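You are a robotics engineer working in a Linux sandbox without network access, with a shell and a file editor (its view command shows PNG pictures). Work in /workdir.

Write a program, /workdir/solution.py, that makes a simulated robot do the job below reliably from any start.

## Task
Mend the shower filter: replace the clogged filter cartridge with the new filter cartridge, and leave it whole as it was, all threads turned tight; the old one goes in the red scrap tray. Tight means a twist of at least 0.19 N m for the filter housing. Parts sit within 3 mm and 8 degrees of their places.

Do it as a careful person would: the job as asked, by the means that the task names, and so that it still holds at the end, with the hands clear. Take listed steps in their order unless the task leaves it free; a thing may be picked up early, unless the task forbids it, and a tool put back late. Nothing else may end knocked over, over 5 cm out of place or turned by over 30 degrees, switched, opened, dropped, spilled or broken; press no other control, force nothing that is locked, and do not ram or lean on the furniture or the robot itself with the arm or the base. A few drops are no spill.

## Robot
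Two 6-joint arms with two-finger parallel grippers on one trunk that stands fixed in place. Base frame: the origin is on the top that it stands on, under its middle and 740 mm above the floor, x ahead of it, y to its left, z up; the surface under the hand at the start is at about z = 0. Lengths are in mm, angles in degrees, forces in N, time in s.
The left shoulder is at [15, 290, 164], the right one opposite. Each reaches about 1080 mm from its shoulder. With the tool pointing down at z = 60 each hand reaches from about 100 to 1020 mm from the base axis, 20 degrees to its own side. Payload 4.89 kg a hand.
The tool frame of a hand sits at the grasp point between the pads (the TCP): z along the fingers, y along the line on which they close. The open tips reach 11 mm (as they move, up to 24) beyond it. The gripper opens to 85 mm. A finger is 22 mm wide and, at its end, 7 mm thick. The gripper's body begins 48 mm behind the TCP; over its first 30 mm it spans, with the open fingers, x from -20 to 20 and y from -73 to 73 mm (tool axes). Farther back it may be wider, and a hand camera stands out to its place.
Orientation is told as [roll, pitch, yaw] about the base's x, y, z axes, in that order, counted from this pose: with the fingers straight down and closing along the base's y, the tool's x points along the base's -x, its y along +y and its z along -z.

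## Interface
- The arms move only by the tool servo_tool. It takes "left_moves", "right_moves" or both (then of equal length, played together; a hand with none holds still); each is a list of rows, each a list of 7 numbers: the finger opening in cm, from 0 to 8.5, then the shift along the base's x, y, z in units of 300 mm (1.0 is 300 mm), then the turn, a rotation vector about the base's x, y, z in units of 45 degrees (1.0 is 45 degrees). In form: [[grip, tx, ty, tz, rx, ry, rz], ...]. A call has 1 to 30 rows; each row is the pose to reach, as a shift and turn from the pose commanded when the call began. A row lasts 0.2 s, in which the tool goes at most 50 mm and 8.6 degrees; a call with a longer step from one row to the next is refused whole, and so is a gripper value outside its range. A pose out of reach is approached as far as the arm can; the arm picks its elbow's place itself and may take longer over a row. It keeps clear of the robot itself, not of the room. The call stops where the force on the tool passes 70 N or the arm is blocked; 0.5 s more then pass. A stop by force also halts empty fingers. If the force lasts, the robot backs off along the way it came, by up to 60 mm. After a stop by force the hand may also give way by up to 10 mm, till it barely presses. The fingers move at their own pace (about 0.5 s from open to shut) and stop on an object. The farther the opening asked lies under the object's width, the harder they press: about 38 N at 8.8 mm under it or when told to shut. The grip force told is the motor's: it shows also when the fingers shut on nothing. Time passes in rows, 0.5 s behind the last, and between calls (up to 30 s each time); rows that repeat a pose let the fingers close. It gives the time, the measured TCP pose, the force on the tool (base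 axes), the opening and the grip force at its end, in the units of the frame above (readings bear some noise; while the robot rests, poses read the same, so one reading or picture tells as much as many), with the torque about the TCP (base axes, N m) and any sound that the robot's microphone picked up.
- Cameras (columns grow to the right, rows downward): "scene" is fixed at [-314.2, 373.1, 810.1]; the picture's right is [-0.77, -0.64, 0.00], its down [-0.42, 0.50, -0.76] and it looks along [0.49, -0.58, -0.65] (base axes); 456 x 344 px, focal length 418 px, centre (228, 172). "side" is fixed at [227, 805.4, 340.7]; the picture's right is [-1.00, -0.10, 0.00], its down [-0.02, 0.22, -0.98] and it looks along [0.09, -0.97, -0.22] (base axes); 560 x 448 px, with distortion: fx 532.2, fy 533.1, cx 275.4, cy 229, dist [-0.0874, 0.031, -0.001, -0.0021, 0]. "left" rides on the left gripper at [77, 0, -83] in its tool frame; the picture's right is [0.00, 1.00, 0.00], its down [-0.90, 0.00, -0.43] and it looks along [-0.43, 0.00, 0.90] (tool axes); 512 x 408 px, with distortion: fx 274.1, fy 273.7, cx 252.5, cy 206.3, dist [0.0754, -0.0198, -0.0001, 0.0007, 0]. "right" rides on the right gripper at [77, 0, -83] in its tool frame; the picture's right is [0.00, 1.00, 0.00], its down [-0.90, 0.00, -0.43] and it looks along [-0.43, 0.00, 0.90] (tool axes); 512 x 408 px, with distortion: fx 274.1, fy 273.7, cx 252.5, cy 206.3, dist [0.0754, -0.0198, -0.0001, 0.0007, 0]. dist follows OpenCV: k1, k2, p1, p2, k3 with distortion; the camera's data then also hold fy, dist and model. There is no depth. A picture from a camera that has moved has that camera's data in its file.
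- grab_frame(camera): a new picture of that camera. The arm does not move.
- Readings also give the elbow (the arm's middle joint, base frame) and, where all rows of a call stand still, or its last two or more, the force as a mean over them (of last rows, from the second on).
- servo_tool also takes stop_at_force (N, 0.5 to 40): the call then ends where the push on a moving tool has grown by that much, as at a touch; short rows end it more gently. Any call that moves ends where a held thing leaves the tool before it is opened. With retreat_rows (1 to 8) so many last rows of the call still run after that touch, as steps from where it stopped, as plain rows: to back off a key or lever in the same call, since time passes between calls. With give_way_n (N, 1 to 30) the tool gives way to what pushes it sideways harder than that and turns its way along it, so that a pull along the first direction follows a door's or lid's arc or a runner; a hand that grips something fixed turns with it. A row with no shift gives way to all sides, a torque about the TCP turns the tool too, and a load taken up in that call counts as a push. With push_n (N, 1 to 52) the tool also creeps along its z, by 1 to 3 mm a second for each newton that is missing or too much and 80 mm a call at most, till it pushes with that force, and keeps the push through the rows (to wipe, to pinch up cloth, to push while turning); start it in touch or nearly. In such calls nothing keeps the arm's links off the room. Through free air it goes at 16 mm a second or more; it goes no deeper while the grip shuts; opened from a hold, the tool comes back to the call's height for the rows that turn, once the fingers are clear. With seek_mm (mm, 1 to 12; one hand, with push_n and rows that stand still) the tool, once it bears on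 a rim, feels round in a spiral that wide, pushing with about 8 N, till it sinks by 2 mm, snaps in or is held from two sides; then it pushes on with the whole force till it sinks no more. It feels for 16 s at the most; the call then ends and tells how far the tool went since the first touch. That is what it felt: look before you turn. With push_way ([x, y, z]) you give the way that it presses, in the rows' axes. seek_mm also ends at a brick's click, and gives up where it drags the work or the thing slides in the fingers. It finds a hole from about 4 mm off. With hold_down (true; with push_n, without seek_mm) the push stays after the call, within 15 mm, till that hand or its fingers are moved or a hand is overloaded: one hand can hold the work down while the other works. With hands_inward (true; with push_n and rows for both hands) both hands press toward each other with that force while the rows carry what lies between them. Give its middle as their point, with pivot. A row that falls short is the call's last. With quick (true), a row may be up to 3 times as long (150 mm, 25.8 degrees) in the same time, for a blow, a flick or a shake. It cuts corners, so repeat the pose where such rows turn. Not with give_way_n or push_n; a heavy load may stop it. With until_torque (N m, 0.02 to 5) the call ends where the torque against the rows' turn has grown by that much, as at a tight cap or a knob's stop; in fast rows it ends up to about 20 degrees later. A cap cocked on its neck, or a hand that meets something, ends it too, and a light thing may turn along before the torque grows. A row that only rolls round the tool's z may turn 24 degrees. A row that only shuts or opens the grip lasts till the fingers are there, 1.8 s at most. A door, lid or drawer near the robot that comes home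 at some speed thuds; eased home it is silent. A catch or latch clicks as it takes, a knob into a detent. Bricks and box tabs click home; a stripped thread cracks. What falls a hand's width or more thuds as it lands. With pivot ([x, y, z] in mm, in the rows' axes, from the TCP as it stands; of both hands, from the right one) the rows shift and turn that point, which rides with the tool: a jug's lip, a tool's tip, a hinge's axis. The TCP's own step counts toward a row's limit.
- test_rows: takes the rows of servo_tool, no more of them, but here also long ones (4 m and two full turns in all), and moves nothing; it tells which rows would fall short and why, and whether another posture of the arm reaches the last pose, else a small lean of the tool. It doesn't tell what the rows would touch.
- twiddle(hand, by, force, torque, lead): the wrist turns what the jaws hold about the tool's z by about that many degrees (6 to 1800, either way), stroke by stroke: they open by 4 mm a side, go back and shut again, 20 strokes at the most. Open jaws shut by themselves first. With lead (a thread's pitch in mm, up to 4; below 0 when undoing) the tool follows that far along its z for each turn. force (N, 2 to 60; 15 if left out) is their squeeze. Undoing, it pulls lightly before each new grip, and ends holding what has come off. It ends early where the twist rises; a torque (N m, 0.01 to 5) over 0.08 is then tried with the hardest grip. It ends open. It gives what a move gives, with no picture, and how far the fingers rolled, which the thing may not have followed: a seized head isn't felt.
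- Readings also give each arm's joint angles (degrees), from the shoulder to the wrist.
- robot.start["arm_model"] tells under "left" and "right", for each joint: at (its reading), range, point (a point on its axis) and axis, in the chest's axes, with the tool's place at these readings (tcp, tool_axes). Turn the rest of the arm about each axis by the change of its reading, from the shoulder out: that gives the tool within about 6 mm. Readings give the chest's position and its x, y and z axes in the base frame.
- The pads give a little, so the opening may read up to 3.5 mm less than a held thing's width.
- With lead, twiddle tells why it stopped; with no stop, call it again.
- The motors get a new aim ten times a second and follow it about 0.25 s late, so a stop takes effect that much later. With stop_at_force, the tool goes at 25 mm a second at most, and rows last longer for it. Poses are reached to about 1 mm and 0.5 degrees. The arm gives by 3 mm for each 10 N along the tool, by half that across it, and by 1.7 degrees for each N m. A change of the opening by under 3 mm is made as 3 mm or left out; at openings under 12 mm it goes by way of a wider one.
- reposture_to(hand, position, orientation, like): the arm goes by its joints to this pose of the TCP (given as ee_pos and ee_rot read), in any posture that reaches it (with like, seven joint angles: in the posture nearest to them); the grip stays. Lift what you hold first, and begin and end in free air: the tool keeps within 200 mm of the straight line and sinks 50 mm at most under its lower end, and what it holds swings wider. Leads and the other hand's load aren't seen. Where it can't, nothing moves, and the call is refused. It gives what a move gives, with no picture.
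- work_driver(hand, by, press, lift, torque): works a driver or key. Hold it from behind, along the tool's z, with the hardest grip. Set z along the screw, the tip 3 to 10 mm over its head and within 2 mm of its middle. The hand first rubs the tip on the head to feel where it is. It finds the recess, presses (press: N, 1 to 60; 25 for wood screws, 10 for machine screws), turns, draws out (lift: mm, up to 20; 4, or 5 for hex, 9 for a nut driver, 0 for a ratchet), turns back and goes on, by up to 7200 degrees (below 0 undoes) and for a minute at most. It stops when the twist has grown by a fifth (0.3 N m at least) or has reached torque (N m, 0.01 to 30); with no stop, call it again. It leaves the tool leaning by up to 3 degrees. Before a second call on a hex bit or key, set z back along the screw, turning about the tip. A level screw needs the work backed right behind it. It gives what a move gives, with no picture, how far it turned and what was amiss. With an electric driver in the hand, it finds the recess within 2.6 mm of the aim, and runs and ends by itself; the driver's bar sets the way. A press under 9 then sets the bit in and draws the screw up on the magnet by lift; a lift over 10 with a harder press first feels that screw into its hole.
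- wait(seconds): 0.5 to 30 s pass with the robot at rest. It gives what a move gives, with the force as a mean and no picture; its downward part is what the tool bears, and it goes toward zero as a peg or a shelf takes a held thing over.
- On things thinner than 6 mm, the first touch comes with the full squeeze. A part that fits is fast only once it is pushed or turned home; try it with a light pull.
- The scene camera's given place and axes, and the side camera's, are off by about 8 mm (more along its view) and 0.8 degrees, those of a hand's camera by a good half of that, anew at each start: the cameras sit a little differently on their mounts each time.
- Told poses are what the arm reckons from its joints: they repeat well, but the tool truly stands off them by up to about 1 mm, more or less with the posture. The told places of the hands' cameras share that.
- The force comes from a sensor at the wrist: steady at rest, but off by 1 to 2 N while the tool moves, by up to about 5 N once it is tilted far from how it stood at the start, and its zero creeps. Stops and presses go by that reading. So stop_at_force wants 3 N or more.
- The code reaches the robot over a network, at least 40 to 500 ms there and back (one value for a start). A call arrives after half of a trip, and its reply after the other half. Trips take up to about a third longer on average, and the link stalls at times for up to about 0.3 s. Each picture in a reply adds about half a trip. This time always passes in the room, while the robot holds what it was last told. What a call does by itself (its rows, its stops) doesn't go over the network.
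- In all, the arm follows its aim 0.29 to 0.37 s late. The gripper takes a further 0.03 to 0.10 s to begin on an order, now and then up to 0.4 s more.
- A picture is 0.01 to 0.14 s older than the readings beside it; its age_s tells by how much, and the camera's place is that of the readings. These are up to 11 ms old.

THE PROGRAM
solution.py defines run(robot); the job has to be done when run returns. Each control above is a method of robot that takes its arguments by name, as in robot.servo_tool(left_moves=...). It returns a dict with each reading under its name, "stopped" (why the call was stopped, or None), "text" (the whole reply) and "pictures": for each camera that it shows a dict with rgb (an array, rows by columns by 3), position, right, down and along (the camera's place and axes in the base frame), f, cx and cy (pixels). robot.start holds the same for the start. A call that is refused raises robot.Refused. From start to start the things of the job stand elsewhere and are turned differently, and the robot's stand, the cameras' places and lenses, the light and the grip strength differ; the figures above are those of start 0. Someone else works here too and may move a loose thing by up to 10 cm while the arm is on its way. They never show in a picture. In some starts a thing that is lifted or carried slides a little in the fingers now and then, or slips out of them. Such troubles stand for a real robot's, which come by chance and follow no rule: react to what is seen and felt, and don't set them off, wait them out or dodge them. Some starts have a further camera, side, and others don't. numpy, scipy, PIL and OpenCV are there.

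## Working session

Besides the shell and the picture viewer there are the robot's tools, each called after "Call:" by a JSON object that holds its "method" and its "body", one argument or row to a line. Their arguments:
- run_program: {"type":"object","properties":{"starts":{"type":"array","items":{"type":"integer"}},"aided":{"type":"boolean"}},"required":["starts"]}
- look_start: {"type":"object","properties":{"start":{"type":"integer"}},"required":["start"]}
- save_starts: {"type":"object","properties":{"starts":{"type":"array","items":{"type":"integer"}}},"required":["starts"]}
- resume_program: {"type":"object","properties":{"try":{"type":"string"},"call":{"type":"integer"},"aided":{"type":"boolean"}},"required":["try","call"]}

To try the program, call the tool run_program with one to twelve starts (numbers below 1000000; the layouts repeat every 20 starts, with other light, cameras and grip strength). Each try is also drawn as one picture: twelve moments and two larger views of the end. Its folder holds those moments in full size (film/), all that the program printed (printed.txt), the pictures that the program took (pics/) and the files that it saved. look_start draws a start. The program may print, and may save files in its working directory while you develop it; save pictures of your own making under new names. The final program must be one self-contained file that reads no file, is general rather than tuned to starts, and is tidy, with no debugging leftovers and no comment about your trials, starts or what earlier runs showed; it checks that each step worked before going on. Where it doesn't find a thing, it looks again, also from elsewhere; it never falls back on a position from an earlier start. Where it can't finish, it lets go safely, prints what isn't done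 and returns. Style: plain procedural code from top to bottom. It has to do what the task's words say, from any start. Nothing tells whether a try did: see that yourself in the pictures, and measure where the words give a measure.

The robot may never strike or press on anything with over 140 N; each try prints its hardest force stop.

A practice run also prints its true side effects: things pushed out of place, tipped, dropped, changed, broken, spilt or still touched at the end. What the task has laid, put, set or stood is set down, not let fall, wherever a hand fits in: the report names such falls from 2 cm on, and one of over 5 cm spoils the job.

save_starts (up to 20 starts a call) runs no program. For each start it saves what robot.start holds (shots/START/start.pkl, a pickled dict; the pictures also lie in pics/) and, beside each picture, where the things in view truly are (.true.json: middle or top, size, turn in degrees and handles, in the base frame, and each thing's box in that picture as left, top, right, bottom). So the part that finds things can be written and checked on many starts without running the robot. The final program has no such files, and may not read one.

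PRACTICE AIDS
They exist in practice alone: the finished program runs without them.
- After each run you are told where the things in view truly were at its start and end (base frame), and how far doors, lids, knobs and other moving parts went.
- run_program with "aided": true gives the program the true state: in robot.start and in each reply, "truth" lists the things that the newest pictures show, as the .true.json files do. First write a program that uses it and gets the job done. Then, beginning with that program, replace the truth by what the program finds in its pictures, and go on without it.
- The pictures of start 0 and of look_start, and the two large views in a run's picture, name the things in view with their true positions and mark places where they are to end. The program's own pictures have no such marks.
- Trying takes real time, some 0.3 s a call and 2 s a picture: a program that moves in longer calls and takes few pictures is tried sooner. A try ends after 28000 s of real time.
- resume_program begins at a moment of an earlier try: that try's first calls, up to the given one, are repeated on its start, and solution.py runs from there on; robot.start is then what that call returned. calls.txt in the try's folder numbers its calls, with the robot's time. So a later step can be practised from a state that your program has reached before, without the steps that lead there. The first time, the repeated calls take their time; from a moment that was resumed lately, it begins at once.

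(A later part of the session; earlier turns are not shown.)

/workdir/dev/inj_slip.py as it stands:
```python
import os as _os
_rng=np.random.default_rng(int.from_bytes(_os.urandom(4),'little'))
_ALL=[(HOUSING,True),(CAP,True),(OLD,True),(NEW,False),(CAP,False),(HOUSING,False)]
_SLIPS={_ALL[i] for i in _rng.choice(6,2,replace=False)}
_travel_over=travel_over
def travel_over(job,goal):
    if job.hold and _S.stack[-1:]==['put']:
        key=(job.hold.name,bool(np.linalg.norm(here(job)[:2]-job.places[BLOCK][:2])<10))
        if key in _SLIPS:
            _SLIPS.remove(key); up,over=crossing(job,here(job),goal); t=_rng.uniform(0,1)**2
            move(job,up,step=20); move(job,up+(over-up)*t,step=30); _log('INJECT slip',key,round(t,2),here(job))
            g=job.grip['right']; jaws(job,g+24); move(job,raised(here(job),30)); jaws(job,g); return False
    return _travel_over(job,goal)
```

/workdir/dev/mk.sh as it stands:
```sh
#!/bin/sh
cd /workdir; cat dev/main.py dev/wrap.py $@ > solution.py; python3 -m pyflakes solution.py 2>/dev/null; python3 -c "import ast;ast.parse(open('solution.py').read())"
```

```bash
cd /workdir; python3 dev/sum.py 'runs/026*' 'runs/027*'; for r in 026_start64 027_start65; do echo == $r; grep -A14 "> roll_clear" runs/$r/log.txt | grep -v "pic " | cut -c1-220;  grep "loose_match 4v clog" runs/$r/log.txt | cut -c1-200; done
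```

```text
runs/026_start64 705.9 s: search clogged 0.75 err [-0.3 0.4 -1.2] tilt 89/90 | search clogged 0.83 err [-0.2 0.3 -0.3] tilt 90/90 | T:clo | T:str |  312.0 c65 < take -> False cpu 1.2 | T:clo |  341.1 c89 < take -> False  | search clogged 0.77 err [ 0.2 1. -2.3] tilt 89/90 | search clogged 0.84 err [ 0. 0.6 -0.7] tilt 90/90 | T:clo | lie [-45.7 12.4 -90.1] err [-0.6 -0.2 -0.6] 90/90 | T:new | T:str | high 5.75 | T:hou |  549.6 c255 STOP servo_tool {} stopped in row 5 (right hand): the held thing left the tool; the commanded pose is now the measured one [258.9, -133.5, 160.4] [-0.1, 0.4,  |  549.6 c255 < put -> False  | search housing 0.70 err [-2.1 -1.8 -1.6] tilt 3/0 | T:hou | tq -0.2

runs/027_start65 830.5 s: search clogged 0.57 err [-1.4 0.2 -1.4] tilt 90/90 | search clogged 0.74 err [-1.2 0. -0.4] tilt 90/90 | search housing 0.76 err [ 0.1 0.3 -0.4] tilt 2/0 | T:clo | T:hou |  378.1 c65 < take -> False cpu 2.2 | T:clo | slant 30.00 |  407.8 c84 STOP servo_tool {'stop_at_force': 8} stopped in row 10 (right hand): the force on the tool changed by as much as was asked; the commanded pose now [272.3, 5.8, |  407.8 c84 < take -> False  | T:clo |  445.2 c108 < take -> False  | search clogged 0.75 err [-0.5 -0.5 -1.4] tilt 90/90 | search clogged 0.83 err [-0.7 -0.5 -1.2] tilt 90/90 | T:clo | lie [46.2 11.8 90.2] err [ 1.2 0.6 -0.9] 90/90 | T:new | T:str | T:hou | tq -0.24

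== 026_start64
 268.5 c36        > roll_clear  clogged cartridge
 268.5 c36        < roll_clear  -> False  
 268.5 c37        = plan_grasp  strainer cap -> ([260.1 180.   24.    0.   15. ], 62, 0.00)  
 268.5 c37        > take  strainer cap
 268.5 c38          = plan_grasp  strainer cap -> ([260.1 180.   24.    0.   15. ], 62, 0.00)  
 284.4 c44          = best_match 1v strainer cap arr(1709, 6) arr(2, 6) 1 -> ([260.39 180.29   0.     0.     0.     1.  ], 0.95) err [-0.6  0.3  0.5] tilt 0/0 
 289.8 c48          = best_match 1v strainer cap arr(1709, 6) arr(2, 6) 1 -> ([260.68 180.39   0.     0.     0.     1.  ], 0.97) err [-0.3  0.4  0.5] tilt 0/0 
 292.1 c50          = close_on  strainer cap 0.00 -> True at [260.7 180.4  24.2  -0.1  14.8] op 40.5 gf 8.4 F [0.4, -0.1, 0.3] M 0.02 
 292.1 c50        < take  -> True  
 292.1 c50        > set_down_anywhere 
 292.1 c50          > put  table
 292.1 c51            = plan_put  table -> ([140. -90.   0.], 29.80)  
--
 322.4 c75        > roll_clear  clogged cartridge
 330.8 c82          STOP servo_tool {'stop_at_force': 4} stopped in row 6 (right hand): the force on the tool changed by as much as was asked; the commanded pose now l [188.7, 162.3, 64.9] [-0.1, 0.1, 0.5] [-0.02, 0.0, 0
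 330.8 c82          = lower  [187.9 161.8  64.8   0.   10.3] -> 0.10 at [188.7 162.3  64.9  -0.1  10.4] op 29.6 gf 0.0 F [-0.1, 0.1, 0.5] M 0.03 
 338.8 c88          STOP servo_tool {'stop_at_force': 4} stopped in row 7 (right hand): the force on the tool changed by as much as was asked; the commanded pose now l [204.0, 164.5, 64.7] [-0.1, -0.5, 1.1] [0.05, 0.01, 
 338.8 c88          = lower  [203.6 164.7  64.8   0.   10.3] -> -0.10 at [204.  164.5  64.7   0.2  10.4] op 29.6 gf 0.1 F [-0.1, -0.5, 1.1] M 0.02 
 341.1 c89        < roll_clear  -> True  
 341.1 c89      < make_room  -> None  
 341.1 c89    < take  -> False  
 341.1 c89    > look_round 
 351.7 c99      = find_flat 2v scrap tray [105.  237.5  85. ] 115 arr(9,) -> [105.  237.5  86. ]  
 351.7 c99      = best_match 1v strainer cap arr(757, 6) arr(2, 6) 1.50 -> ([139.2  -90.24   0.     0.     0.     1.  ], 0.94) err [-0.8 -0.2  0.5] tilt 0/0 
 351.7 c99      = best_match 1v clogged cartridge arr(757, 6) arr(2, 6) 1.50 -> ([238.1  129.02  20.81  -0.18   0.98  -0.  ], 0.81) err [-0.1 -0.6 -0.3] tilt 90/90 
 351.7 c99      = best_match 1v clogged cartridge arr(757, 6) arr(2, 6) 1.50 -> ([237.89 130.07  20.81  -0.18   0.98  -0.  ], 0.72) err [-0.3  0.4 -0.3] tilt 90/90 
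 268.5 c36    = loose_match 4v clogged cartridge arr(33553, 6) -> ([202.91 123.91  20.81  -0.18   0.98  -0.  ], 0.83) err [-0.2  0.3 -0.3] tilt 90/90 cpu 8.3
 390.0 c124     = loose_match 4v clogged cartridge arr(35926, 6) -> ([238.14 130.2   20.41  -0.18   0.98  -0.  ], 0.84) err [ 0.   0.6 -0.7] tilt 90/90 cpu 9.6
== 027_start65
 317.2 c36        > roll_clear  clogged cartridge
 317.2 c36        < roll_clear  -> False  
 317.2 c37        = plan_grasp  housing -> ([222.7  15.7  76.    0.    0. ], 76, 0.00)  
 317.2 c37        > take  housing
 317.2 c38          = plan_grasp  housing -> ([222.7  15.7  76.    0.    0. ], 76, 0.00)  
 344.3 c44          = best_match 1v housing arr(1709, 6) arr(2, 6) 1 -> ([223.    14.96   0.     0.     0.     1.  ], 0.64) err [-0. -1.  0.] tilt 0/0 
 350.8 c48          = best_match 1v housing arr(1709, 6) arr(2, 6) 1 -> ([222.82  15.07   0.     0.     0.     1.  ], 0.52) err [-0.2 -0.9  0. ] tilt 0/0 
 354.2 c50          = close_on  housing 0.00 -> True at [223.1  15.6  76.4  -0.2   0. ] op 55.2 gf 37.5 F [0.9, 0.1, 1.5] M -0.02 
 354.2 c50        < take  -> True  
 354.2 c50        > set_down_anywhere 
 354.2 c50          > put  table
 354.2 c51            = plan_put  table -> ([380. 180.   0.], -0.00)  
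--
 421.8 c94        > roll_clear  clogged cartridge
 433.0 c101         STOP servo_tool {'stop_at_force': 4} stopped in row 6 (right hand): the force on the tool changed by as much as was asked; the commanded pose now l [281.1, 16.6, 64.0] [0.0, -0.4, 0.8] [0.06, -0.01, -
 433.0 c101         = lower  [280.7  16.3  64.8   0.   -4.5] -> -0.76 at [281.1  16.6  64.    0.2  -4.3] op 30.4 gf 0.0 F [0.0, -0.4, 0.8] M -0.03 
 442.7 c107         STOP servo_tool {'stop_at_force': 4} stopped in row 7 (right hand): the force on the tool changed by as much as was asked; the commanded pose now l [264.9, 17.1, 63.9] [-0.1, 0.1, 0.2] [-0.01, 0.0, -0
 442.7 c107         = lower  [264.8  17.6  64.8   0.   -4.5] -> -0.86 at [264.9  17.1  63.9   0.2  -4.3] op 30.4 gf 0.0 F [-0.1, 0.1, 0.2] M -0.01 
 445.2 c108       < roll_clear  -> True  
 445.2 c108     < make_room  -> None  
 445.2 c108   < take  -> False  
 445.2 c108   > look_round 
 457.8 c118     = find_flat 2v scrap tray [210. 190. -54.] 115 arr(9,) -> [210. 190. -55.]  
 457.8 c118     = best_match 1v strainer cap arr(757, 6) arr(2, 6) 1.50 -> ([ 349.28 -135.8     0.      0.      0.      1.  ], 0.93) err [-1.7 -0.8  0.5] tilt 0/0 
 457.8 c118     = best_match 1v clogged cartridge arr(757, 6) arr(2, 6) 1.50 -> ([243.84  59.03  20.72  -0.08  -1.    -0.  ], 0.76) err [-0.3 -0.8 -0.4] tilt 90/90 
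 457.8 c118     = best_match 1v clogged cartridge arr(757, 6) arr(2, 6) 1.50 -> ([243.09  59.32  20.72  -0.08  -1.    -0.  ], 0.74) err [-1.1 -0.6 -0.4] tilt 90/90 
 317.2 c36    = loose_match 4v clogged cartridge arr(32927, 6) -> ([273.99  56.9   20.72  -0.08  -1.    -0.  ], 0.74) err [-1.2  0.  -0.4] tilt 90/90 cpu 9.8
 503.6 c143     = loose_match 4v clogged cartridge arr(35926, 6) -> ([243.35  59.39  19.98  -0.08  -1.    -0.  ], 0.83) err [-0.7 -0.5 -1.2] tilt 90/90 cpu 7.6
```

```bash
cd /workdir; cp dev/main.py dev/main_v4.py; sh dev/mk.sh dev/inj_slip.py
```

```text
(no output)
```

Call:
{"method": "run_program", "body": {
  "starts": [67,68,70,71,72,73,74,75,76,77,78,79],
  "aided": true
}}

```text
start 67: the program ran to its end; ended at 1429 s after 789 calls; force stops 0; side effects: none; picture: runs/028_start67/film.png
truly, at the start (base frame, mm): new filter cartridge middle [179.0, -185.0, 40.0], turned 2.0 degrees; strainer cap middle [255.0, 20.0, 128.0], turned -90.0 degrees; filter housing middle [255.0, 20.0, 110.0], turned -90.0 degrees; clogged filter cartridge middle [255.0, 20.0, 90.0], turned -90.0 degrees; scrap top [118.0, 149.0, 4.0], turned -103.0 degrees; leaflet middle [441.0, 147.0, 133.0], turned -83.0 degrees
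truly, at the end (base frame, mm): new filter cartridge middle [255.0, 20.0, 90.0], turned -16.0 degrees; strainer cap middle [255.0, 20.0, 128.0], turned -23.0 degrees; filter housing middle [255.0, 20.0, 110.0], turned -80.0 degrees; clogged filter cartridge middle [92.0, 162.0, 25.0], turned -113.0 degrees; scrap top [93.0, 162.0, 4.0], turned -114.0 degrees; leaflet middle [441.0, 147.0, 133.0], turned -83.0 degrees; red scrap tray middle [93.0, 162.0, 15.0], turned -114.0 degrees
The filter is mended and tight, and the clogged cartridge is in the tray.

start 68: the program ran to its end; ended at 570 s after 384 calls; force stops 0; side effects: none; picture: runs/028_start68/film.png
truly, at the start (base frame, mm): new filter cartridge middle [216.0, -157.0, 40.0], turned -105.0 degrees; strainer cap middle [355.0, -30.0, 128.0], turned -90.0 degrees; filter housing middle [355.0, -30.0, 110.0], turned -90.0 degrees; clogged filter cartridge middle [355.0, -30.0, 90.0], turned -90.0 degrees; scrap top [347.0, 231.0, 4.0], turned -102.0 degrees; leaflet middle [663.0, 77.0, 133.0], turned -91.0 degrees; red scrap tray middle [347.0, 231.0, 15.0], turned -102.0 degrees
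truly, at the end (base frame, mm): new filter cartridge middle [354.0, -31.0, 90.0], turned -104.0 degrees; strainer cap middle [355.0, -31.0, 128.0], turned -90.0 degrees; filter housing middle [355.0, -30.0, 110.0], turned -84.0 degrees; clogged filter cartridge middle [348.0, 233.0, 44.0], turned -90.0 degrees; scrap top [347.0, 231.0, 4.0], turned -102.0 degrees; red scrap tray middle [347.0, 231.0, 15.0], turned -102.0 degrees
The filter is mended and tight, and the clogged cartridge is in the tray.

start 70: the program ran to its end; ended at 1204 s after 725 calls; force stops 0; side effects: none; picture: runs/028_start70/film.png
truly, at the start (base frame, mm): new filter cartridge middle [325.0, -220.0, 40.0], turned 136.0 degrees; strainer cap middle [255.0, -130.0, 128.0], turned -90.0 degrees; filter housing middle [255.0, -130.0, 110.0], turned -90.0 degrees; clogged filter cartridge middle [255.0, -130.0, 90.0], turned -90.0 degrees; scrap top [182.0, 87.0, 4.0], turned -83.0 degrees; leaflet middle [510.0, -124.0, 133.0], turned -94.0 degrees
truly, at the end (base frame, mm): new filter cartridge middle [255.0, -130.0, 90.0], turned 140.0 degrees; strainer cap middle [255.0, -130.0, 128.0], turned -149.0 degrees; filter housing middle [255.0, -130.0, 110.0], turned -73.0 degrees; clogged filter cartridge middle [180.0, 92.0, 25.0], turned 92.0 degrees; scrap top [181.0, 93.0, 4.0], turned -82.0 degrees; red scrap tray middle [181.0, 93.0, 15.0], turned -82.0 degrees
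The filter is mended and tight, and the clogged cartridge is in the tray.

start 71: the program ran to its end; ended at 894 s after 424 calls; force stops 0; side effects: none; picture: runs/028_start71/film.png
truly, at the start (base frame, mm): new filter cartridge middle [361.0, -240.0, 40.0], turned 120.0 degrees; strainer cap middle [355.0, -80.0, 128.0], turned -90.0 degrees; filter housing middle [355.0, -80.0, 110.0], turned -90.0 degrees; clogged filter cartridge middle [355.0, -80.0, 90.0], turned -90.0 degrees; scrap top [263.0, 190.0, 4.0], turned -75.0 degrees; leaflet middle [603.0, -47.0, 133.0], turned -78.0 degrees; red scrap tray middle [263.0, 190.0, 15.0], turned -75.0 degrees
truly, at the end (base frame, mm): new filter cartridge middle [361.0, -240.0, 40.0], turned 120.0 degrees; strainer cap middle [267.0, -160.0, 6.0], turned -111.0 degrees; filter housing middle [230.0, -74.0, 48.0], turned -15.0 degrees; clogged filter cartridge middle [351.0, -66.0, 114.0], turned -96.0 degrees; scrap top [263.0, 190.0, 4.0], turned -75.0 degrees
Stopped: the clogged cartridge was not found. Not done: put the clogged cartridge in the tray; fit the new cartridge, the cap and the housing.

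start 72: the program ran to its end; ended at 748 s after 459 calls; force stops 0; side effects: none; picture: runs/028_start72/film.png
truly, at the start (base frame, mm): new filter cartridge middle [338.0, -191.0, 40.0], turned -46.0 degrees; strainer cap middle [255.0, -80.0, 128.0], turned -90.0 degrees; filter housing middle [255.0, -80.0, 110.0], turned -90.0 degrees; clogged filter cartridge middle [255.0, -80.0, 90.0], turned -90.0 degrees; scrap top [339.0, 195.0, 4.0], turned -57.0 degrees; leaflet middle [532.0, -188.0, 133.0], turned -94.0 degrees; red scrap tray middle [339.0, 195.0, 15.0], turned -57.0 degrees
truly, at the end (base frame, mm): new filter cartridge middle [255.0, -80.0, 90.0], turned -49.0 degrees; strainer cap middle [255.0, -80.0, 128.0], turned -86.0 degrees; filter housing middle [255.0, -80.0, 110.0], turned -15.0 degrees; clogged filter cartridge middle [339.0, 198.0, 44.0], turned -92.0 degrees; scrap top [339.0, 195.0, 4.0], turned -57.0 degrees; red scrap tray middle [339.0, 195.0, 15.0], turned -57.0 degrees; lift rod middle [136.0, 1089.0, 51.0], turned -90.0 degrees
The filter is mended and tight, and the clogged cartridge is in the tray.

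start 73: the program ran to its end; ended at 740 s after 462 calls; force stops 0; side effects: none; picture: runs/028_start73/film.png
truly, at the start (base frame, mm): new filter cartridge middle [348.0, -161.0, 40.0], turned -180.0 degrees; strainer cap middle [205.0, -30.0, 128.0], turned -90.0 degrees; filter housing middle [205.0, -30.0, 110.0], turned -90.0 degrees; clogged filter cartridge middle [205.0, -30.0, 90.0], turned -90.0 degrees; scrap top [299.0, 189.0, 4.0], turned -77.0 degrees; leaflet middle [509.0, -65.0, 133.0], turned -85.0 degrees; red scrap tray middle [299.0, 189.0, 15.0], turned -77.0 degrees
truly, at the end (base frame, mm): new filter cartridge middle [205.0, -30.0, 90.0], turned 105.0 degrees; strainer cap middle [206.0, -30.0, 128.0], turned -90.0 degrees; filter housing middle [205.0, -30.0, 110.0], turned -81.0 degrees; clogged filter cartridge middle [299.0, 189.0, 44.0], turned -90.0 degrees; scrap top [299.0, 189.0, 4.0], turned -77.0 degrees; red scrap tray middle [299.0, 189.0, 15.0], turned -77.0 degrees
The filter is mended and tight, and the clogged cartridge is in the tray.

start 74: the program ran to its end; ended at 2226 s after 1177 calls; force stops 0; side effects: none; picture: runs/028_start74/film.png
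truly, at the start (base frame, mm): new filter cartridge middle [147.0, -218.0, 40.0], turned -174.0 degrees; strainer cap middle [255.0, -130.0, 128.0], turned -90.0 degrees; filter housing middle [255.0, -130.0, 110.0], turned -90.0 degrees; clogged filter cartridge middle [255.0, -130.0, 90.0], turned -90.0 degrees; scrap top [144.0, 9.0, 4.0], turned -95.0 degrees; leaflet middle [467.0, -114.0, 133.0], turned -78.0 degrees
truly, at the end (base frame, mm): new filter cartridge middle [147.0, -218.0, 40.0], turned -174.0 degrees; strainer cap middle [111.0, -136.0, 6.0], turned 165.0 degrees; filter housing middle [320.0, -300.0, 48.0], turned 15.0 degrees; clogged filter cartridge middle [217.0, -81.0, 66.0], turned -99.0 degrees; scrap top [144.0, 9.0, 4.0], turned -95.0 degrees; leaflet middle [467.0, -114.0, 133.0], turned -78.0 degrees; red scrap tray middle [144.0, 9.0, 15.0], turned -95.0 degrees
Stopped: the clogged cartridge was not found. Not done: put the clogged cartridge in the tray; fit the new cartridge, the cap and the housing.

start 75: the program ran to its end; ended at 1951 s after 916 calls; force stops 0; side effects: sf bowl on the floor; picture: runs/028_start75/film.png
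truly, at the start (base frame, mm): new filter cartridge middle [180.0, -207.0, 40.0], turned -86.0 degrees; strainer cap middle [305.0, -30.0, 128.0], turned -90.0 degrees; filter housing middle [305.0, -30.0, 110.0], turned -90.0 degrees; clogged filter cartridge middle [305.0, -30.0, 90.0], turned -90.0 degrees; scrap top [246.0, 202.0, 4.0], turned -124.0 degrees; leaflet middle [537.0, -127.0, 133.0], turned -110.0 degrees
truly, at the end (base frame, mm): new filter cartridge middle [304.0, -30.0, 90.0], turned -86.0 degrees; strainer cap middle [304.0, -31.0, 128.0], turned 134.0 degrees; filter housing middle [-377.0, -430.0, -711.0], turned 85.0 degrees; clogged filter cartridge middle [170.0, -29.0, 40.0], turned -119.0 degrees; scrap top [246.0, 203.0, 4.0], turned -124.0 degrees; red scrap tray middle [246.0, 203.0, 15.0], turned -124.0 degrees
Stopped: the housing could not be moved. Not done: fit the new cartridge, the cap and the housing.

start 76: the program ran to its end; ended at 1212 s after 640 calls; force stops 0; side effects: sf old was dropped, not set down; picture: runs/028_start76/film.png
truly, at the start (base frame, mm): new filter cartridge middle [217.0, -175.0, 40.0], turned 130.0 degrees; strainer cap middle [305.0, -80.0, 128.0], turned -90.0 degrees; filter housing middle [305.0, -80.0, 110.0], turned -90.0 degrees; clogged filter cartridge middle [305.0, -80.0, 90.0], turned -90.0 degrees; scrap top [224.0, 102.0, 4.0], turned -48.0 degrees; leaflet middle [475.0, -103.0, 133.0], turned -85.0 degrees
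truly, at the end (base frame, mm): new filter cartridge middle [217.0, -175.0, 40.0], turned 130.0 degrees; strainer cap middle [315.0, -225.0, 6.0], turned 115.0 degrees; filter housing middle [170.0, -75.0, 48.0], turned 60.0 degrees; clogged filter cartridge middle [201.0, 119.0, 25.0], turned 118.0 degrees; scrap top [222.0, 95.0, 4.0], turned -152.0 degrees; leaflet middle [483.0, -113.0, 133.0], turned -86.0 degrees
Stopped: the clogged cartridge could not be moved. Not done: put the clogged cartridge in the tray; fit the new cartridge, the cap and the housing.

start 77: the program ran to its end; ended at 625 s after 415 calls; force stops 0; side effects: none; picture: runs/028_start77/film.png
truly, at the start (base frame, mm): new filter cartridge middle [366.0, -94.0, 40.0], turned -111.0 degrees; strainer cap middle [355.0, 20.0, 128.0], turned -90.0 degrees; filter housing middle [355.0, 20.0, 110.0], turned -90.0 degrees; clogged filter cartridge middle [355.0, 20.0, 90.0], turned -90.0 degrees; scrap top [226.0, 148.0, 4.0], turned -111.0 degrees; leaflet middle [594.0, 132.0, 133.0], turned -95.0 degrees
truly, at the end (base frame, mm): new filter cartridge middle [355.0, 19.0, 90.0], turned -110.0 degrees; strainer cap middle [355.0, 20.0, 128.0], turned -90.0 degrees; filter housing middle [355.0, 20.0, 110.0], turned -136.0 degrees; clogged filter cartridge middle [228.0, 148.0, 44.0], turned -93.0 degrees; scrap top [226.0, 148.0, 4.0], turned -111.0 degrees; red scrap tray middle [226.0, 148.0, 15.0], turned -111.0 degrees
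The filter is mended and tight, and the clogged cartridge is in the tray.

start 78: the program ran to its end; ended at 858 s after 586 calls; force stops 0; side effects: none; picture: runs/028_start78/film.png
truly, at the start (base frame, mm): new filter cartridge middle [450.0, 16.0, 40.0], turned -56.0 degrees; strainer cap middle [355.0, 70.0, 128.0], turned -90.0 degrees; filter housing middle [355.0, 70.0, 110.0], turned -90.0 degrees; clogged filter cartridge middle [355.0, 70.0, 90.0], turned -90.0 degrees; scrap top [189.0, 197.0, 4.0], turned -76.0 degrees; leaflet middle [639.0, 167.0, 133.0], turned -102.0 degrees
truly, at the end (base frame, mm): new filter cartridge middle [355.0, 70.0, 90.0], turned -56.0 degrees; strainer cap middle [355.0, 70.0, 128.0], turned -32.0 degrees; filter housing middle [355.0, 70.0, 110.0], turned -161.0 degrees; clogged filter cartridge middle [151.0, 227.0, 25.0], turned -84.0 degrees; scrap top [154.0, 225.0, 4.0], turned -77.0 degrees; red scrap tray middle [154.0, 225.0, 15.0], turned -77.0 degrees
The filter is mended and tight, and the clogged cartridge is in the tray.

start 79: the program ran to its end; ended at 701 s after 481 calls; force stops 0; side effects: none; picture: runs/028_start79/film.png
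truly, at the start (base frame, mm): new filter cartridge middle [186.0, -142.0, 40.0], turned 87.0 degrees; strainer cap middle [305.0, -80.0, 128.0], turned -90.0 degrees; filter housing middle [305.0, -80.0, 110.0], turned -90.0 degrees; clogged filter cartridge middle [305.0, -80.0, 90.0], turned -90.0 degrees; scrap top [284.0, 118.0, 4.0], turned -66.0 degrees; leaflet middle [537.0, 40.0, 133.0], turned -102.0 degrees; red scrap tray middle [284.0, 118.0, 15.0], turned -66.0 degrees
truly, at the end (base frame, mm): new filter cartridge middle [304.0, -80.0, 90.0], turned 92.0 degrees; strainer cap middle [305.0, -79.0, 128.0], turned 59.0 degrees; filter housing middle [305.0, -80.0, 110.0], turned -84.0 degrees; clogged filter cartridge middle [283.0, 118.0, 44.0], turned -91.0 degrees; scrap top [284.0, 118.0, 4.0], turned -66.0 degrees; red scrap tray middle [284.0, 118.0, 15.0], turned -66.0 degrees
The filter is mended and tight, and the clogged cartridge is in the tray.
```

```bash
cd /workdir; python3 dev/sum.py 'runs/028*' | sed 's/STOP servo_tool {} stopped in row . (right hand): the held thing left the tool; the commanded pose is now the measured one/REAL SLIP/g; s/|  *[0-9.]* c[0-9]* SOUND \[.heard: thud.\] //g'
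```

```text
runs/028_start67 1428.4 s: cal err [-0.4 0.1 0. ] | search new 0.83 err [ 1.5 0.2 -1.2] tilt 4/0 | T:hou |  146.5 c69 INJECT slip ('housing', False) 0.03 [ 274.7 -135. 238.2 -0.3 199.9] |  150.4 c72 < put -> False  | search housing 0.73 err [-1.1 0.4 -0.5] tilt 1/0 | T:str | T:clo |  273.2 c143 INJECT slip ('clogged cartridge', True) 0.37 [202.7 67.6 189.8 0. 0.4] |  277.1 c146 < put -> False  | search clogged 0.78 err [ 7.5 2. -2.1] tilt 90/90 | search clogged 0.86 err [ 7. 1.7 -1.5] tilt 92/90 | T:clo |  371.8 c197 REAL SLIP [182.2, -45.0, 139.5] [-0.4, -0.4,  |  371.8 c197 < put -> False  | search clogged 0.75 err [-0.2 -0. -1.9] tilt 92/90 | search clogged 0.84 err [-0.4 -0.2 -0.8] tilt 91/90 | T:clo | lie [-45.9 12.3 -90.1] err [-0.7 -0.1 -0.8] 90/89 | T:new | T:str |  602.2 c339 < inspect -> False  |  602.2 c339 < put -> False  | T:str | slant -35.00 | lie [ 5.5 8.3 124.9] err [ 1.4 -2.1 1.3] 90/90 | search new 0.65 err [-0.9 0.3 -0.8] tilt 89/90 | search new 0.73 err [-0.7 0. -1.1] tilt 90/90 | T:new | slant 60.00 | lie [-40.2 35.2 -60.1] err [ 0.4 -0.2 10.9] 0/0 | high 11.22 | T:new | lie [ 2.4 76.3 2.6] err [-3.3 -0.4 12.2] 3/0 | high 34.74 |  902.6 c507 STOP servo_tool {'push_n': 8, 'seek_mm': 4} stopped in row 3 (right hand): it sank and bears again, or is held from two sides; the commanded pose is now t [25 |  909.1 c513 < inspect -> False  |  909.1 c513 < put -> False  | T:new | lie [ 0.6 76.7 0.1] err [ 0.5 -0.3 12. ] 0/0 | high 11.80 |  986.0 c551 < put -> False  | lie [ 0.6 76.7 0.1] err [ 0.5 -0.3 12.1] 0/1 | high 12.30 | 1000.5 c559 < put -> False  | 1008.9 c561 SOUND ['heard: thud, thud'] | search strainer 0.43 err [ 234.7 86.6 -384.6] tilt 105/1 | 1083.7 c596 STOP servo_tool {} stopped in row 11 (right hand): the held thing left the tool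; the commanded pose is now the measured one [492.5, -254.5, 296.3] [0.1, -0.3, | 1083.7 c596 SOUND ['heard: thud, thud'] | search strainer 0.00 err [183.6 40.8 15.8] tilt 58/0 | search strainer 0.92 err [-1.4 -0.3 -0.1] tilt 1/0 | search new 0.85 err [-0.4 -0.2 -1. ] tilt 1/0 | T:new | T:str | T:hou | tq -0.23

runs/028_start68 569.9 s: cal err [-0.4 -0. 0. ] | search new 0.84 err [ 2.7 3.2 -1.3] tilt 8/0 | search new 0.96 err [ 1.5 1.1 -0. ] tilt 4/0 | T:hou |  173.6 c93 INJECT slip ('housing', False) 0.0 [230. -29.8 239.6 -0.5 216.9] |  176.8 c96 < put -> False  | search housing 0.73 err [-0. -0.5 -0.8] tilt 0/0 | T:str |  228.3 c128 INJECT slip ('strainer cap', True) 0.0 [355.2 -30.1 179.7 -0.3 165.1] |  231.2 c131 < put -> False  | T:str | T:clo | T:new | T:str | high 6.03 | T:hou | tq -0.21

runs/028_start70 1203.4 s: cal err [-0.1 -0.4 0. ] | search new 0.75 err [-0.6 -1.2 -1.2] tilt 1/0 | T:hou | T:str |  197.8 c107 INJECT slip ('strainer cap', False) 0.98 [335.3 14.9 150.9 -0.2 0.1] |  201.6 c110 < put -> False  | search strainer 0.93 err [-1.3 -1.4 -1.3] tilt 167/180 | search strainer 0.96 err [-0.3 -0.4 0.3] tilt 171/180 | T:clo |  285.5 c162 INJECT slip ('clogged cartridge', True) 0.22 [239.6 -82.6 189.7 0.3 -89.8] |  289.2 c165 < put -> False  | search clogged 0.76 err [-0.6 -1.3 -2.2] tilt 90/90 | search clogged 0.85 err [-0.1 -1. -0.7] tilt 90/90 | T:clo | lie [-46.4 11.9 -90. ] err [-0.5 -0.5 -0.4] 90/90 |  406.4 c230 < inspect -> False  |  406.4 c230 < put -> False  | search clogged 0.76 err [-9.1 -1.1 0.2] tilt 87/90 | search clogged 0.82 err [-0.3 -0.7 0.1] tilt 90/90 | T:clo | lie [46.4 12.5 89.9] err [ 0.4 -0.5 0.5] 90/91 | T:new | T:str | slant -35.00 | lie [ -3. 14. 125.3] err [-0.3 0.8 -0.6] 90/90 | T:str | slant -35.00 | lie [ 7.2 17.9 48. ] err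 [-0.4 -0.5 -2.3] 13/3 | T:str | slant -35.00 | lie [ -3.2 14.1 125.5] err [-0.7 -0. -1. ] 90/90 | T:str | slant -35.00 | lie [ 3.4 17.4 35.2] err [-0.9 -1.4 1.9] 0/179 | T:str | slant -35.00 | lie [ -2.8 14.7 124.9] err [-1. 0.7 -0.5] 90/90 | T:str | slant -35.00 | lie [ 3.5 17.3 34.9] err [-0.4 -1.5 0. ] 0/1 | T:str | high 5.26 | T:hou | 1020.9 c626 REAL SLIP [162.5, -115.1, 200.0] [0.2, -0.7,  | 1020.9 c626 < put -> False  | search housing 0.70 err [-0.9 -1.4 -1. ] tilt 1/0 | T:hou | tq -0.22

runs/028_start71 893.6 s: cal err [0. 0.4 0. ] | search new 0.77 err [ 0.5 -0.9 -2. ] tilt 2/0 | T:hou | T:str |  175.3 c103 INJECT slip ('strainer cap', True) 0.7 [ 267.3 -160.8 179.3 0.2 -21.1] |  178.4 c106 < put -> False  | search strainer 0.89 err [ 0.5 -0.3 -1.7] tilt 3/0 | T:clo |  220.2 c138 INJECT slip ('clogged cartridge', True) 0.05 [350. -65.6 190.1 0. 165.4] |  223.3 c141 < put -> False  | search clogged 0.05 err [ 90.3 -25.7 -76.2] tilt 5/0 | search clogged 0.07 err [ 77.5 1.1 -95. ] tilt 93/0 | search clogged 0.07 err [ 76. -6.1 -93.4] tilt 87/0 | search clogged 0.07 err [ 78.3 1.3 -94.5] tilt 93/0 | search clogged 0.12 err [ 56.3 52.2 -95.6] tilt 95/0 | search clogged 0.08 err [ 65.9 -1.6 -96.4] tilt 83/0 | search clogged 0.09 err [ 52.7 1.6 -92.5] tilt 91/0 | search clogged 0.09 err [ 61.7 -8.5 -94.4] tilt 90/0 | search clogged 0.09 err [ 62.4 -8.5 -91. ] tilt 89/0 | search clogged 0.15 err [ 29.3 72.2 -91. ] tilt 87/0 | search clogged 0.05 err [109.6 -3.3 -89.9] tilt 97/0 | search clogged 0.08 err [ 60.6 1.7 -92.9] tilt 89/0 | search clogged 0.08 err [ 61.6 2. -94.1] tilt 89/0 | search clogged 0.09 err [ 62.8 1.5 -95. ] tilt 89/0 | search clogged 0.15 err [ 30.3 71.9 -91.6] tilt 89/0 | search clogged 0.05 err [ 53.2 -6. -93.9] tilt 91/0 | search clogged 0.10 err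 [ 57.1 0.1 -94.3] tilt 89/0 | search clogged 0.10 err [ 56.5 0. -92.6] tilt 88/0 | search clogged 0.08 err [ 63.7 -3.1 -92.6] tilt 89/0 | search clogged 0.15 err [ 30.9 73.8 -94. ] tilt 88/0 | search clogged 0.05 err [ 86.9 2.1 -93.8] tilt 95/0 | search clogged 0.08 err [ 56.2 2. -92.3] tilt 90/0 | search clogged 0.06 err [ 63. 0.6 -93.9] tilt 89/0 | search clogged 0.07 err [ 63.2 0.4 -93.5] tilt 88/0 | search clogged 0.11 err [ 53.7 53.4 -95.8] tilt 84/0 | search clogged 0.04 err [ 63.8 -7.1 -95.7] tilt 92/0 | search clogged 0.09 err [ 54.9 -4.3 -92.7] tilt 94/0 | search clogged 0.09 err [ 55.6 -3.3 -94.2] tilt 91/0 | search clogged 0.10 err [ 54.2 -5.7 -92.8] tilt 96/0 | search clogged 0.13 err [ 30.5 72.3 -89.7] tilt 88/0 | search clogged 0.07 err [ 55.2 -29.2 -89.2] tilt 84/0 | search clogged 0.11 err [ 55.3 -3.8 -96.9] tilt 97/0 | search clogged 0.10 err [ 55. -2.2 -93.5] tilt 92/0 | search clogged 0.10 err [ 54.9 -3.1 -94.4] tilt 91/0 | search clogged 0.11 err [ 53.6 53.7 -93.2] tilt 91/0 | search clogged 0.07 err [ 63.3 -1.4 -92.6] tilt 79/0 | search clogged 0.08 err [ 55.6 1.4 -94.6] tilt 92/0 | search clogged 0.10 err [ 55.9 1.6 -95.3] tilt 91/0 | search clogged 0.07 err [ 62.8 -1.6 -94. ] tilt 91/0 | search clogged 0.15 err [ 29.5 71.4 -91.1] tilt 92/0

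runs/028_start72 747.3 s: cal err [ 0.8 -0.1 0. ] | search new 0.77 err [ 1.7 0.7 -2.1] tilt 1/0 | T:hou |  129.1 c64 REAL SLIP [255.4, -79.9, 238.8] [-0.1, 0.1, 0. |  129.1 c64 < put -> False  | T:hou |  227.6 c120 INJECT slip ('housing', False) 0.0 [125.4 -90.3 229.8 -0.2 145.3] |  231.2 c123 < put -> False  | search housing 0.70 err [-0.3 -0.5 -0.5] tilt 3/0 | T:str |  288.3 c159 INJECT slip ('strainer cap', False) 0.63 [244.8 74.6 161.4 -0.2 165.3] |  291.9 c162 < put -> False  | search strainer 0.94 err [ 1.1 -0.1 1. ] tilt 12/0 | search strainer 0.97 err [ 1. -0.1 1.7] tilt 1/0 | T:clo |  376.2 c214 REAL SLIP [303.8, 79.4, 190.0] [0.3, 0.1, 0.2 |  376.2 c214 < put -> False  | search clogged 0.86 err [ 1.4 0.3 -1.2] tilt 1/0 | T:clo | T:new |  474.4 c283 REAL SLIP [339.5, -190.1, 189.6] [-0.2, -0.1, |  474.4 c283 < put -> False  | search new 0.78 err [ 1.4 -0.1 -1.7] tilt 0/0 | T:new | T:str | T:hou | tq -0.26

runs/028_start73 739.6 s: cal err [ 0.2 -0.1 0. ] | search new 0.80 err [-0.8 0.5 -1.3] tilt 1/0 | T:hou | T:str |  182.4 c103 INJECT slip ('strainer cap', True) 0.79 [ 224.5 -159.8 180.5 0.2 -0.1] |  185.9 c106 < put -> False  | search strainer 0.93 err [-1. 0.7 -0.1] tilt 0/0 | T:clo | T:new |  284.4 c176 INJECT slip ('new cartridge', False) 0.59 [ 264.2 -118.2 189.8 0. 0. ] |  288.0 c179 < put -> False  | search new 0.63 err [-0.4 0.1 -1.4] tilt 90/90 | search new 0.82 err [ 0.6 -0.2 0.6] tilt 89/90 | T:new | high -2.14 |  374.2 c229 < take -> False  | search new 0.72 err [-0.4 0.8 -1.4] tilt 89/90 | search new 0.84 err [ 0.3 0.3 -0.6] tilt 90/90 | T:new | slant -35.00 | lie [26.4 49.5 35. ] err [-0.4 -0.1 1. ] 0/1 | T:new | T:str | T:hou | tq -0.19

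runs/028_start74 2225.6 s: cal err [-0.1 0.3 0. ] | search new 0.84 err [ 0.1 -1.7 -0.5] tilt 3/0 | T:hou | T:str |  180.5 c108 INJECT slip ('strainer cap', False) 0.68 [ 109.8 -136.2 159.7 0. -105.3] |  183.6 c111 < put -> False  | search strainer 0.94 err [-0.7 -1. -1.1] tilt 2/0 | T:clo |  227.7 c143 INJECT slip ('clogged cartridge', True) 0.35 [216.6 -80.4 189.7 -0.1 164.7] |  230.9 c146 < put -> False  | search clogged 0.26 err [-28.2 -7. -30.1] tilt 15/0 | search clogged 0.24 err [ 0.3 13.4 -37.1] tilt 127/0 | search clogged 0.26 err [-25.1 -6.8 -32.1] tilt 8/0 | search clogged 0.23 err [ 0.2 11.3 -35.7] tilt 126/0 | search clogged 0.26 err [-24.9 -6.8 -31.2] tilt 9/0 | search clogged 0.24 err [ -0.2 14.2 -33.6] tilt 128/0 | search clogged 0.27 err [-11.2 -3. -18.6] tilt 2/0 | search clogged 0.23 err [ 3.8 9.8 -28. ] tilt 123/0 | search clogged 0.27 err [-25. -6.7 -30.8] tilt 9/0 | search clogged 0.24 err [ -0.3 12.9 -34.8] tilt 124/0 | search clogged 0.19 err [-19.7 4. -27.4] tilt 12/0 | search clogged 0.20 err [-19.1 2.5 -28.3] tilt 9/0 | search clogged 0.19 err [-19.4 2.9 -25.4] tilt 11/0 | search clogged 0.25 err [-17.6 -4.2 -26.9] tilt 1/0 | search clogged 0.20 err [ 5. 8.8 -33.5] tilt 127/0 | search clogged 0.26 err [-16.9 -4.7 -25. ] tilt 1/0 | search clogged 0.23 err [ 2.9 6.8 -34.1] tilt 122/0 | search clogged 0.25 err [-19.2 -6.1 -29.2] tilt 4/0 | search clogged 0.22 err [ 2.4 16.6 -28.9] tilt 56/0 | search clogged 0.25 err [-19.2 -6.1 -29.2] tilt 4/0 | search clogged 0.22 err [ -1.8 13.3 -30.3] tilt 129/0 | search clogged 0.26 err [-19.2 -6.2 -28.7] tilt 4/0 | search clogged 0.21 err [ 2. 16.5 -29.7] tilt 59/0 | search clogged 0.26 err [-22.7 -5.5 -29.8] tilt 7/0 | search clogged 0.23 err [ -0.6 14. -30.7] tilt 130/0 | search clogged 0.26 err [-22.7 -5.5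 -29.8] tilt 7/0 | search clogged 0.24 err [ -3.8 10.8 -34.7] tilt 119/0 | search clogged 0.23 err [-25.4 -7.1 -30.2] tilt 11/0 | search clogged 0.23 err [ 0.6 12.8 -34.6] tilt 127/0 | search clogged 0.24 err [-26.8 -7. -32.7] tilt 10/0 | search clogged 0.23 err [ -0.6 11.8 -32.1] tilt 122/0 | search clogged 0.25 err [-22.9 -6.7 -30.9] tilt 6/0 | search clogged 0.22 err [ 3.1 7.5 -35.8] tilt 121/0 | search clogged 0.25 err [-19.2 -8.2 -29.7] tilt 6/0 | search clogged 0.22 err [ 2.5 17.9 -29.9] tilt 55/0 | search clogged 0.25 err [-19.2 -8.2 -29.7] tilt 6/0 | search clogged 0.24 err [ -4.2 12.6 -31.7] tilt 122/0 | search clogged 0.26 err [-10.6 -3.2 -19.2] tilt 6/0 | search clogged 0.24 err [ -9.2 1.1 -27.5] tilt 4/0 | search clogged 0.26 err [-10.6 -3.2 -19.2] tilt 6/0 | search clogged 0.28 err [ -5.5 8.1 -28.9] tilt 10/0 | search clogged 0.25 err [-11.1 -2.7 -20.5] tilt 5/0 | search clogged 0.24 err [ 2.4 8.4 -30. ] tilt 117/0 | search clogged 0.27 err [-23.4 -7.3 -32.9] tilt 6/0 | search clogged 0.25 err [ -0.5 12.7 -28.2] tilt 131/0 | search clogged 0.27 err [-23.4 -7.3 -32.9] tilt 6/0 | search clogged 0.22 err [ -0.1 13. -34. ] tilt 124/0 | search clogged 0.26 err [-20.2 -4.9 -29.4] tilt 3/0 | search clogged 0.23 err [ -2. 11.2 -35.9] tilt 122/0 | search clogged 0.27 err [-25.3 -6.1 -31.6] tilt 10/0 | search clogged 0.29 err [ -7.7 -2.6 -21.8] tilt 7/0 | search clogged 0.27 err [-20.9 -5.7 -28.7] tilt 6/0 | search clogged 0.27 err [ -8.5 3. -24.5] tilt 7/0 | search clogged 0.29 err [-15. -3.6 -24.2] tilt 2/0 | search clogged 0.20 err [ 5. 7.2 -33.2] tilt 120/0 | search clogged 0.29 err [-15. -3.6 -24.2] tilt 2/0 | search clogged 0.22 err [ -2.2 14.2 -32.4] tilt 128/0 | search clogged 0.24 err [-21.8 -6.8 -28.2] tilt 8/0 | search clogged 0.22 err [ -1.1 13.2 -32.9] tilt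 128/0 | search clogged 0.24 err [-25.3 -6.6 -26.3] tilt 15/0 | search clogged 0.28 err [ -5.5 2.2 -26.9] tilt 3/0 | search clogged 0.24 err [-27.3 -7.3 -30.6] tilt 13/0 | search clogged 0.24 err [ 1.1 14.8 -34. ] tilt 128/0 | search clogged 0.26 err [-19.3 -4.4 -28.1] tilt 1/0 | search clogged 0.22 err [ -1.8 12.5 -40.9] tilt 99/0 | search clogged 0.26 err [-19.3 -4.4 -28.1] tilt 1/0 | search clogged 0.26 err [ 0.6 10.8 -31.8] tilt 125/0 | search clogged 0.27 err [-17.3 -4.6 -23.9] tilt 4/0 | search clogged 0.21 err [ 5.4 7.7 -32.5] tilt 122/0 | search clogged 0.27 err [-17.3 -4.6 -23.9] tilt 4/0 | search clogged 0.21 err [ 7.4 13.3 -31.5] tilt 134/0 | search clogged 0.27 err [-17.3 -4.4 -24.2] tilt 4/0 | search clogged 0.24 err [ 4.8 10.1 -33.2] tilt 123/0 | search clogged 0.27 err [-22.5 -6.9 -31.6] tilt 6/0 | search clogged 0.25 err [ -1.7 11.5 -36.1] tilt 124/0 | search clogged 0.28 err [-23.1 -6.8 -27.6] tilt 9/0 | search clogged 0.22 err [ -0.4 11.3 -35.3] tilt 126/0

runs/028_start75 1950.7 s: cal err [ 0.2 -0.9 0. ] | search new 0.83 err [-0.4 -2.4 -1.3] tilt 2/0 | T:hou |  150.8 c65 INJECT slip ('housing', True) 0.53 [233.4 -30.7 239.7 -0.1 207.2] |  155.1 c68 < put -> False  | search housing 0.30 err [586.5 215.4 756.9] tilt 5/91 | search housing 0.25 err [575.8 182.4 744.8] tilt 117/91 | search housing 0.31 err [586. 215.4 756.6] tilt 6/91 | search housing 0.27 err [586.1 248.5 751.6] tilt 120/91 | search housing 0.35 err [597. 613.3 745.3] tilt 82/91 | search housing 0.47 err [611.9 606.4 754.9] tilt 111/91 | T:str |  398.4 c170 INJECT slip ('strainer cap', True) 0.79 [198.7 -29.6 179.2 0.1 -75.4] |  402.8 c173 < put -> False  | search strainer 0.93 err [-0.7 -0.9 -2.9] tilt 175/180 | search housing 0.29 err [580.9 204.1 744. ] tilt 87/91 | search housing 0.25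 err [593.9 247.6 747.1] tilt 114/91 | search housing 0.45 err [617.1 590.9 739.8] tilt 86/91 | search housing 0.50 err [613.2 600.6 752.4] tilt 105/91 | T:clo | search housing 0.28 err [626.4 582.2 746.3] tilt 83/91 | search housing 0.51 err [615. 600.3 750.2] tilt 102/91 | T:new | search housing 0.33 err [610.8 599. 749.7] tilt 96/91 | search housing 0.45 err [613.2 602. 754.8] tilt 107/91 | T:str | slant -35.00 | lie [ -2.2 14.4 124.9] err [-0.4 0.4 -1.6] 90/89 | search housing 0.32 err [627.7 583.5 745.8] tilt 83/91 | search housing 0.52 err [616.7 597.7 741.1] tilt 93/91 | T:str | slant -35.00 | lie [ 3.8 16.6 35.1] err [-0.6 1.1 -1. ] 0/2 | search housing 0.35 err [614. 591.5 743.1] tilt 99/91 | search housing 0.48 err [611.8 600.8 754.4] tilt 105/91 | T:str | search housing 0.26 err [608.2 598.9 747.9] tilt 101/91 | search housing 0.44 err [614.3 598.9 747.5] tilt 98/91 | T:hou | T:clo | 1234.2 c580 < take -> False cpu 1.6 | T:hou | high -4.18 | high -4.48 | 1272.3 c602 < take -> False  | search housing 0.22 err [620.5 589. 751.3] tilt 94/91 | search housing 0.48 err [613.2 600.1 752.3] tilt 104/91 | T:hou | high -4.66 | high -5.76 | 1373.8 c649 < take -> False  | search housing 0.28 err [616.2 593.5 747.9] tilt 95/91 | search housing 0.51 err [613.1 600.6 753.1] tilt 105/91 | T:hou | high -4.65 | high -4.45 | 1474.6 c696 < take -> False  | search housing 0.24 err [619.4 588.6 742.8] tilt 83/91 | search housing 0.43 err [613.4 601.7 752.5] tilt 103/91 | T:hou | high -4.49 | high -4.79 | 1576.9 c743 < take -> False  | search housing 0.29 err [607.9 598. 742.1] tilt 97/91 | search housing 0.46 err [612.8 602.4 752.9] tilt 107/91 | T:hou | high -5.00 | high -4.50 | 1677.0 c790 < take -> False  | search housing 0.29 err [609.3 597.7 745.2] tilt 96/91 | search housing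 0.48 err [613.2 601.5 751.1] tilt 107/91 | T:hou | high -5.22 | high -5.02 | 1779.5 c837 < take -> False  | search housing 0.28 err [614.3 593.1 747.1] tilt 98/91 | search housing 0.43 err [613.5 602.5 755.3] tilt 105/91 | T:hou | 1868.2 c879 < take -> False  | search housing 0.26 err [621.7 592. 747.4] tilt 96/91 | search housing 0.49 err [613.5 601. 752.5] tilt 104/91

runs/028_start76 1211.8 s: cal err [-0.4 -0.2 0. ] | search new 0.83 err [ 2.3 0.3 -1.8] tilt 5/0 | T:hou | T:str |  221.2 c103 INJECT slip ('strainer cap', True) 0.34 [ 304.4 -134.9 179.8 0.4 5.2] |  225.6 c106 < put -> False  | search strainer 0.92 err [-0.4 -0.3 -1.7] tilt 178/180 | T:clo |  282.9 c138 INJECT slip ('clogged cartridge', True) 0.7 [248. 48.2 189.7 -0.2 164.6] |  287.3 c141 < put -> False  | search clogged 0.70 err [-1.1 -0.8 0.1] tilt 90/90 | search clogged 0.84 err [-1.1 -0.9 -0.4] tilt 90/90 | T:clo | lie [-46. 12.8 -89.9] err [ 0.5 -1.5 0.7] 90/90 |  399.9 c195 < put -> False  | lie [-46. 12.8 -89.9] err [-1.9 -1.3 0.2] 90/91 | high 5.60 | T:clo | lie [-46.1 12. -90.3] err [ 1.1 -0.8 -1.1] 90/91 |  525.5 c263 < put -> False  | lie [-46.1 12. -90.3] err [ 1.6 0.2 -1. ] 90/91 | high 2.88 | T:clo | lie [-45.6 12.4 -90. ] err [-1.6 1.1 -0.6] 90/90 |  651.1 c331 < put -> False  | lie [-45.6 12.4 -90. ] err [-1. 1.4 -0.9] 90/91 | high 2.81 | T:clo | lie [46.4 11.9 89.9] err [-1.7 0.2 -1.1] 90/90 |  778.2 c399 < put -> False  | lie [46.4 11.9 89.9] err [-1.5 -0.7 -0.1] 90/90 | high 3.11 | T:clo | lie [45.7 12.5 90. ] err [-1.5 0.9 -0.9] 90/90 |  874.6 c452 < put -> False  | lie [45.7 12.5 90. ] err [-0.5 1.7 -1.2] 90/90 | high 2.73 | T:clo | lie [45.9 12.4 89.8] err [-0.9 1.5 -1.2] 90/90 |  996.8 c520 < put -> False  | lie [45.9 12.4 89.8] err [-1. 1.4 -1.4] 90/90 | high 2.46 | T:clo | lie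 [45.7 12.8 90.2] err [-1.3 1.8 -0.9] 90/90 | 1119.3 c588 < put -> False  | lie [45.7 12.8 90.2] err [-0.7 1.8 -1.2] 90/90 | high 2.95

runs/028_start77 624.4 s: cal err [-0.4 -0.8 0. ] | search new 0.80 err [-1.1 -1.2 -1.4] tilt 1/0 | T:hou |  121.8 c65 INJECT slip ('housing', True) 0.19 [330.3 9.2 239.8 0.2 185.6] |  124.9 c68 < put -> False  | search housing 0.42 err [-1.4 -0.1 -0.3] tilt 93/91 | search housing 0.55 err [-0.8 -0.6 0.5] tilt 91/91 | T:str | T:clo |  263.2 c158 INJECT slip ('clogged cartridge', True) 0.0 [355. 19.6 190.2 -0.2 0.4] |  266.3 c161 < put -> False  | T:clo | T:new | T:str | T:hou | slant 60.00 | lie [-50.5 40.3 -60.1] err [-1.1 -1.7 1.2] 0/0 | T:hou | high 5.10 |  522.7 c355 STOP servo_tool {'push_n': 8, 'seek_mm': 4} stopped in row 3 (right hand): it sank and bears again, or is held from two sides; the commanded pose is now t [35 | tq -0.21

runs/028_start78 858.3 s: cal err [-0.4 -0.5 0. ] | search new 0.84 err [-1.8 1.1 -1.1] tilt 4/0 | T:hou |  120.2 c65 INJECT slip ('housing', True) 0.23 [326.6 64.3 239.9 0.2 202.2] |  123.3 c68 < put -> False  | search housing 0.46 err [-1.1 -0.8 0. ] tilt 93/91 | search housing 0.55 err [-0.8 -0.6 0.8] tilt 92/91 | T:str | T:clo |  259.7 c158 INJECT slip ('clogged cartridge', True) 0.12 [333.9 84.9 190.3 0. 0. ] |  263.0 c161 < put -> False  | search clogged 0.75 err [-1.3 -0.1 -1.7] tilt 91/90 | search clogged 0.81 err [-0.7 -0.1 -1.1] tilt 90/90 | T:clo | lie [45.2 12.4 90. ] err [ 1.5 0.5 -0.5] 90/90 | T:new | T:str | slant -35.00 | lie [ -2.4 14. 124.9] err [ 0.4 -0.9 -0.6] 90/90 | T:str | slant -35.00 | lie [ 3.8 17.3 35. ] err [1. 0.6 1.3] 0/179 | T:str | slant -35.00 | lie [ -2.7 13.6 125. ] err [ 0.4 -0.4 0.3] 90/90 | T:str | slant -35.00 | lie [ 3.8 17.3 34.8] err [0.7 0.8 0.1] 0/1 | T:str |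 high 6.16 | T:hou | slant 60.00 | lie [-50.7 41.7 -60.1] err [-0.9 1.3 0.9] 0/0 | T:hou | tq -0.21

runs/028_start79 701.0 s: cal err [-0.4 0.2 0. ] | search new 0.86 err [ 3. 0.9 -1.2] tilt 6/0 | search new 0.97 err [1.6 1.3 0.7] tilt 4/0 | T:hou | T:str |  218.3 c131 INJECT slip ('strainer cap', False) 0.25 [ 305. -240. 172.4 0. -0.1] |  221.4 c134 < put -> False  | search strainer 0.92 err [-0.1 -0.9 -1.8] tilt 179/180 | T:clo | T:new |  311.6 c204 INJECT slip ('new cartridge', False) 0.0 [ 186.7 -141.2 190.4 -0.5 -29.7] |  314.6 c207 < put -> False  | search new 0.85 err [ 3.1 1.4 -0.7] tilt 7/0 | search new 0.96 err [1.2 2.3 0.8] tilt 4/0 | T:new | T:str | slant -35.00 | lie [ -2.8 14.2 125.1] err [ 0. 0.4 -0.7] 90/90 | T:str | slant -35.00 | lie [ 4.5 17.8 35.4] err [-0.6 0.1 0.1] 0/0 | T:str | high 5.49 | T:hou | tq -0.2
```

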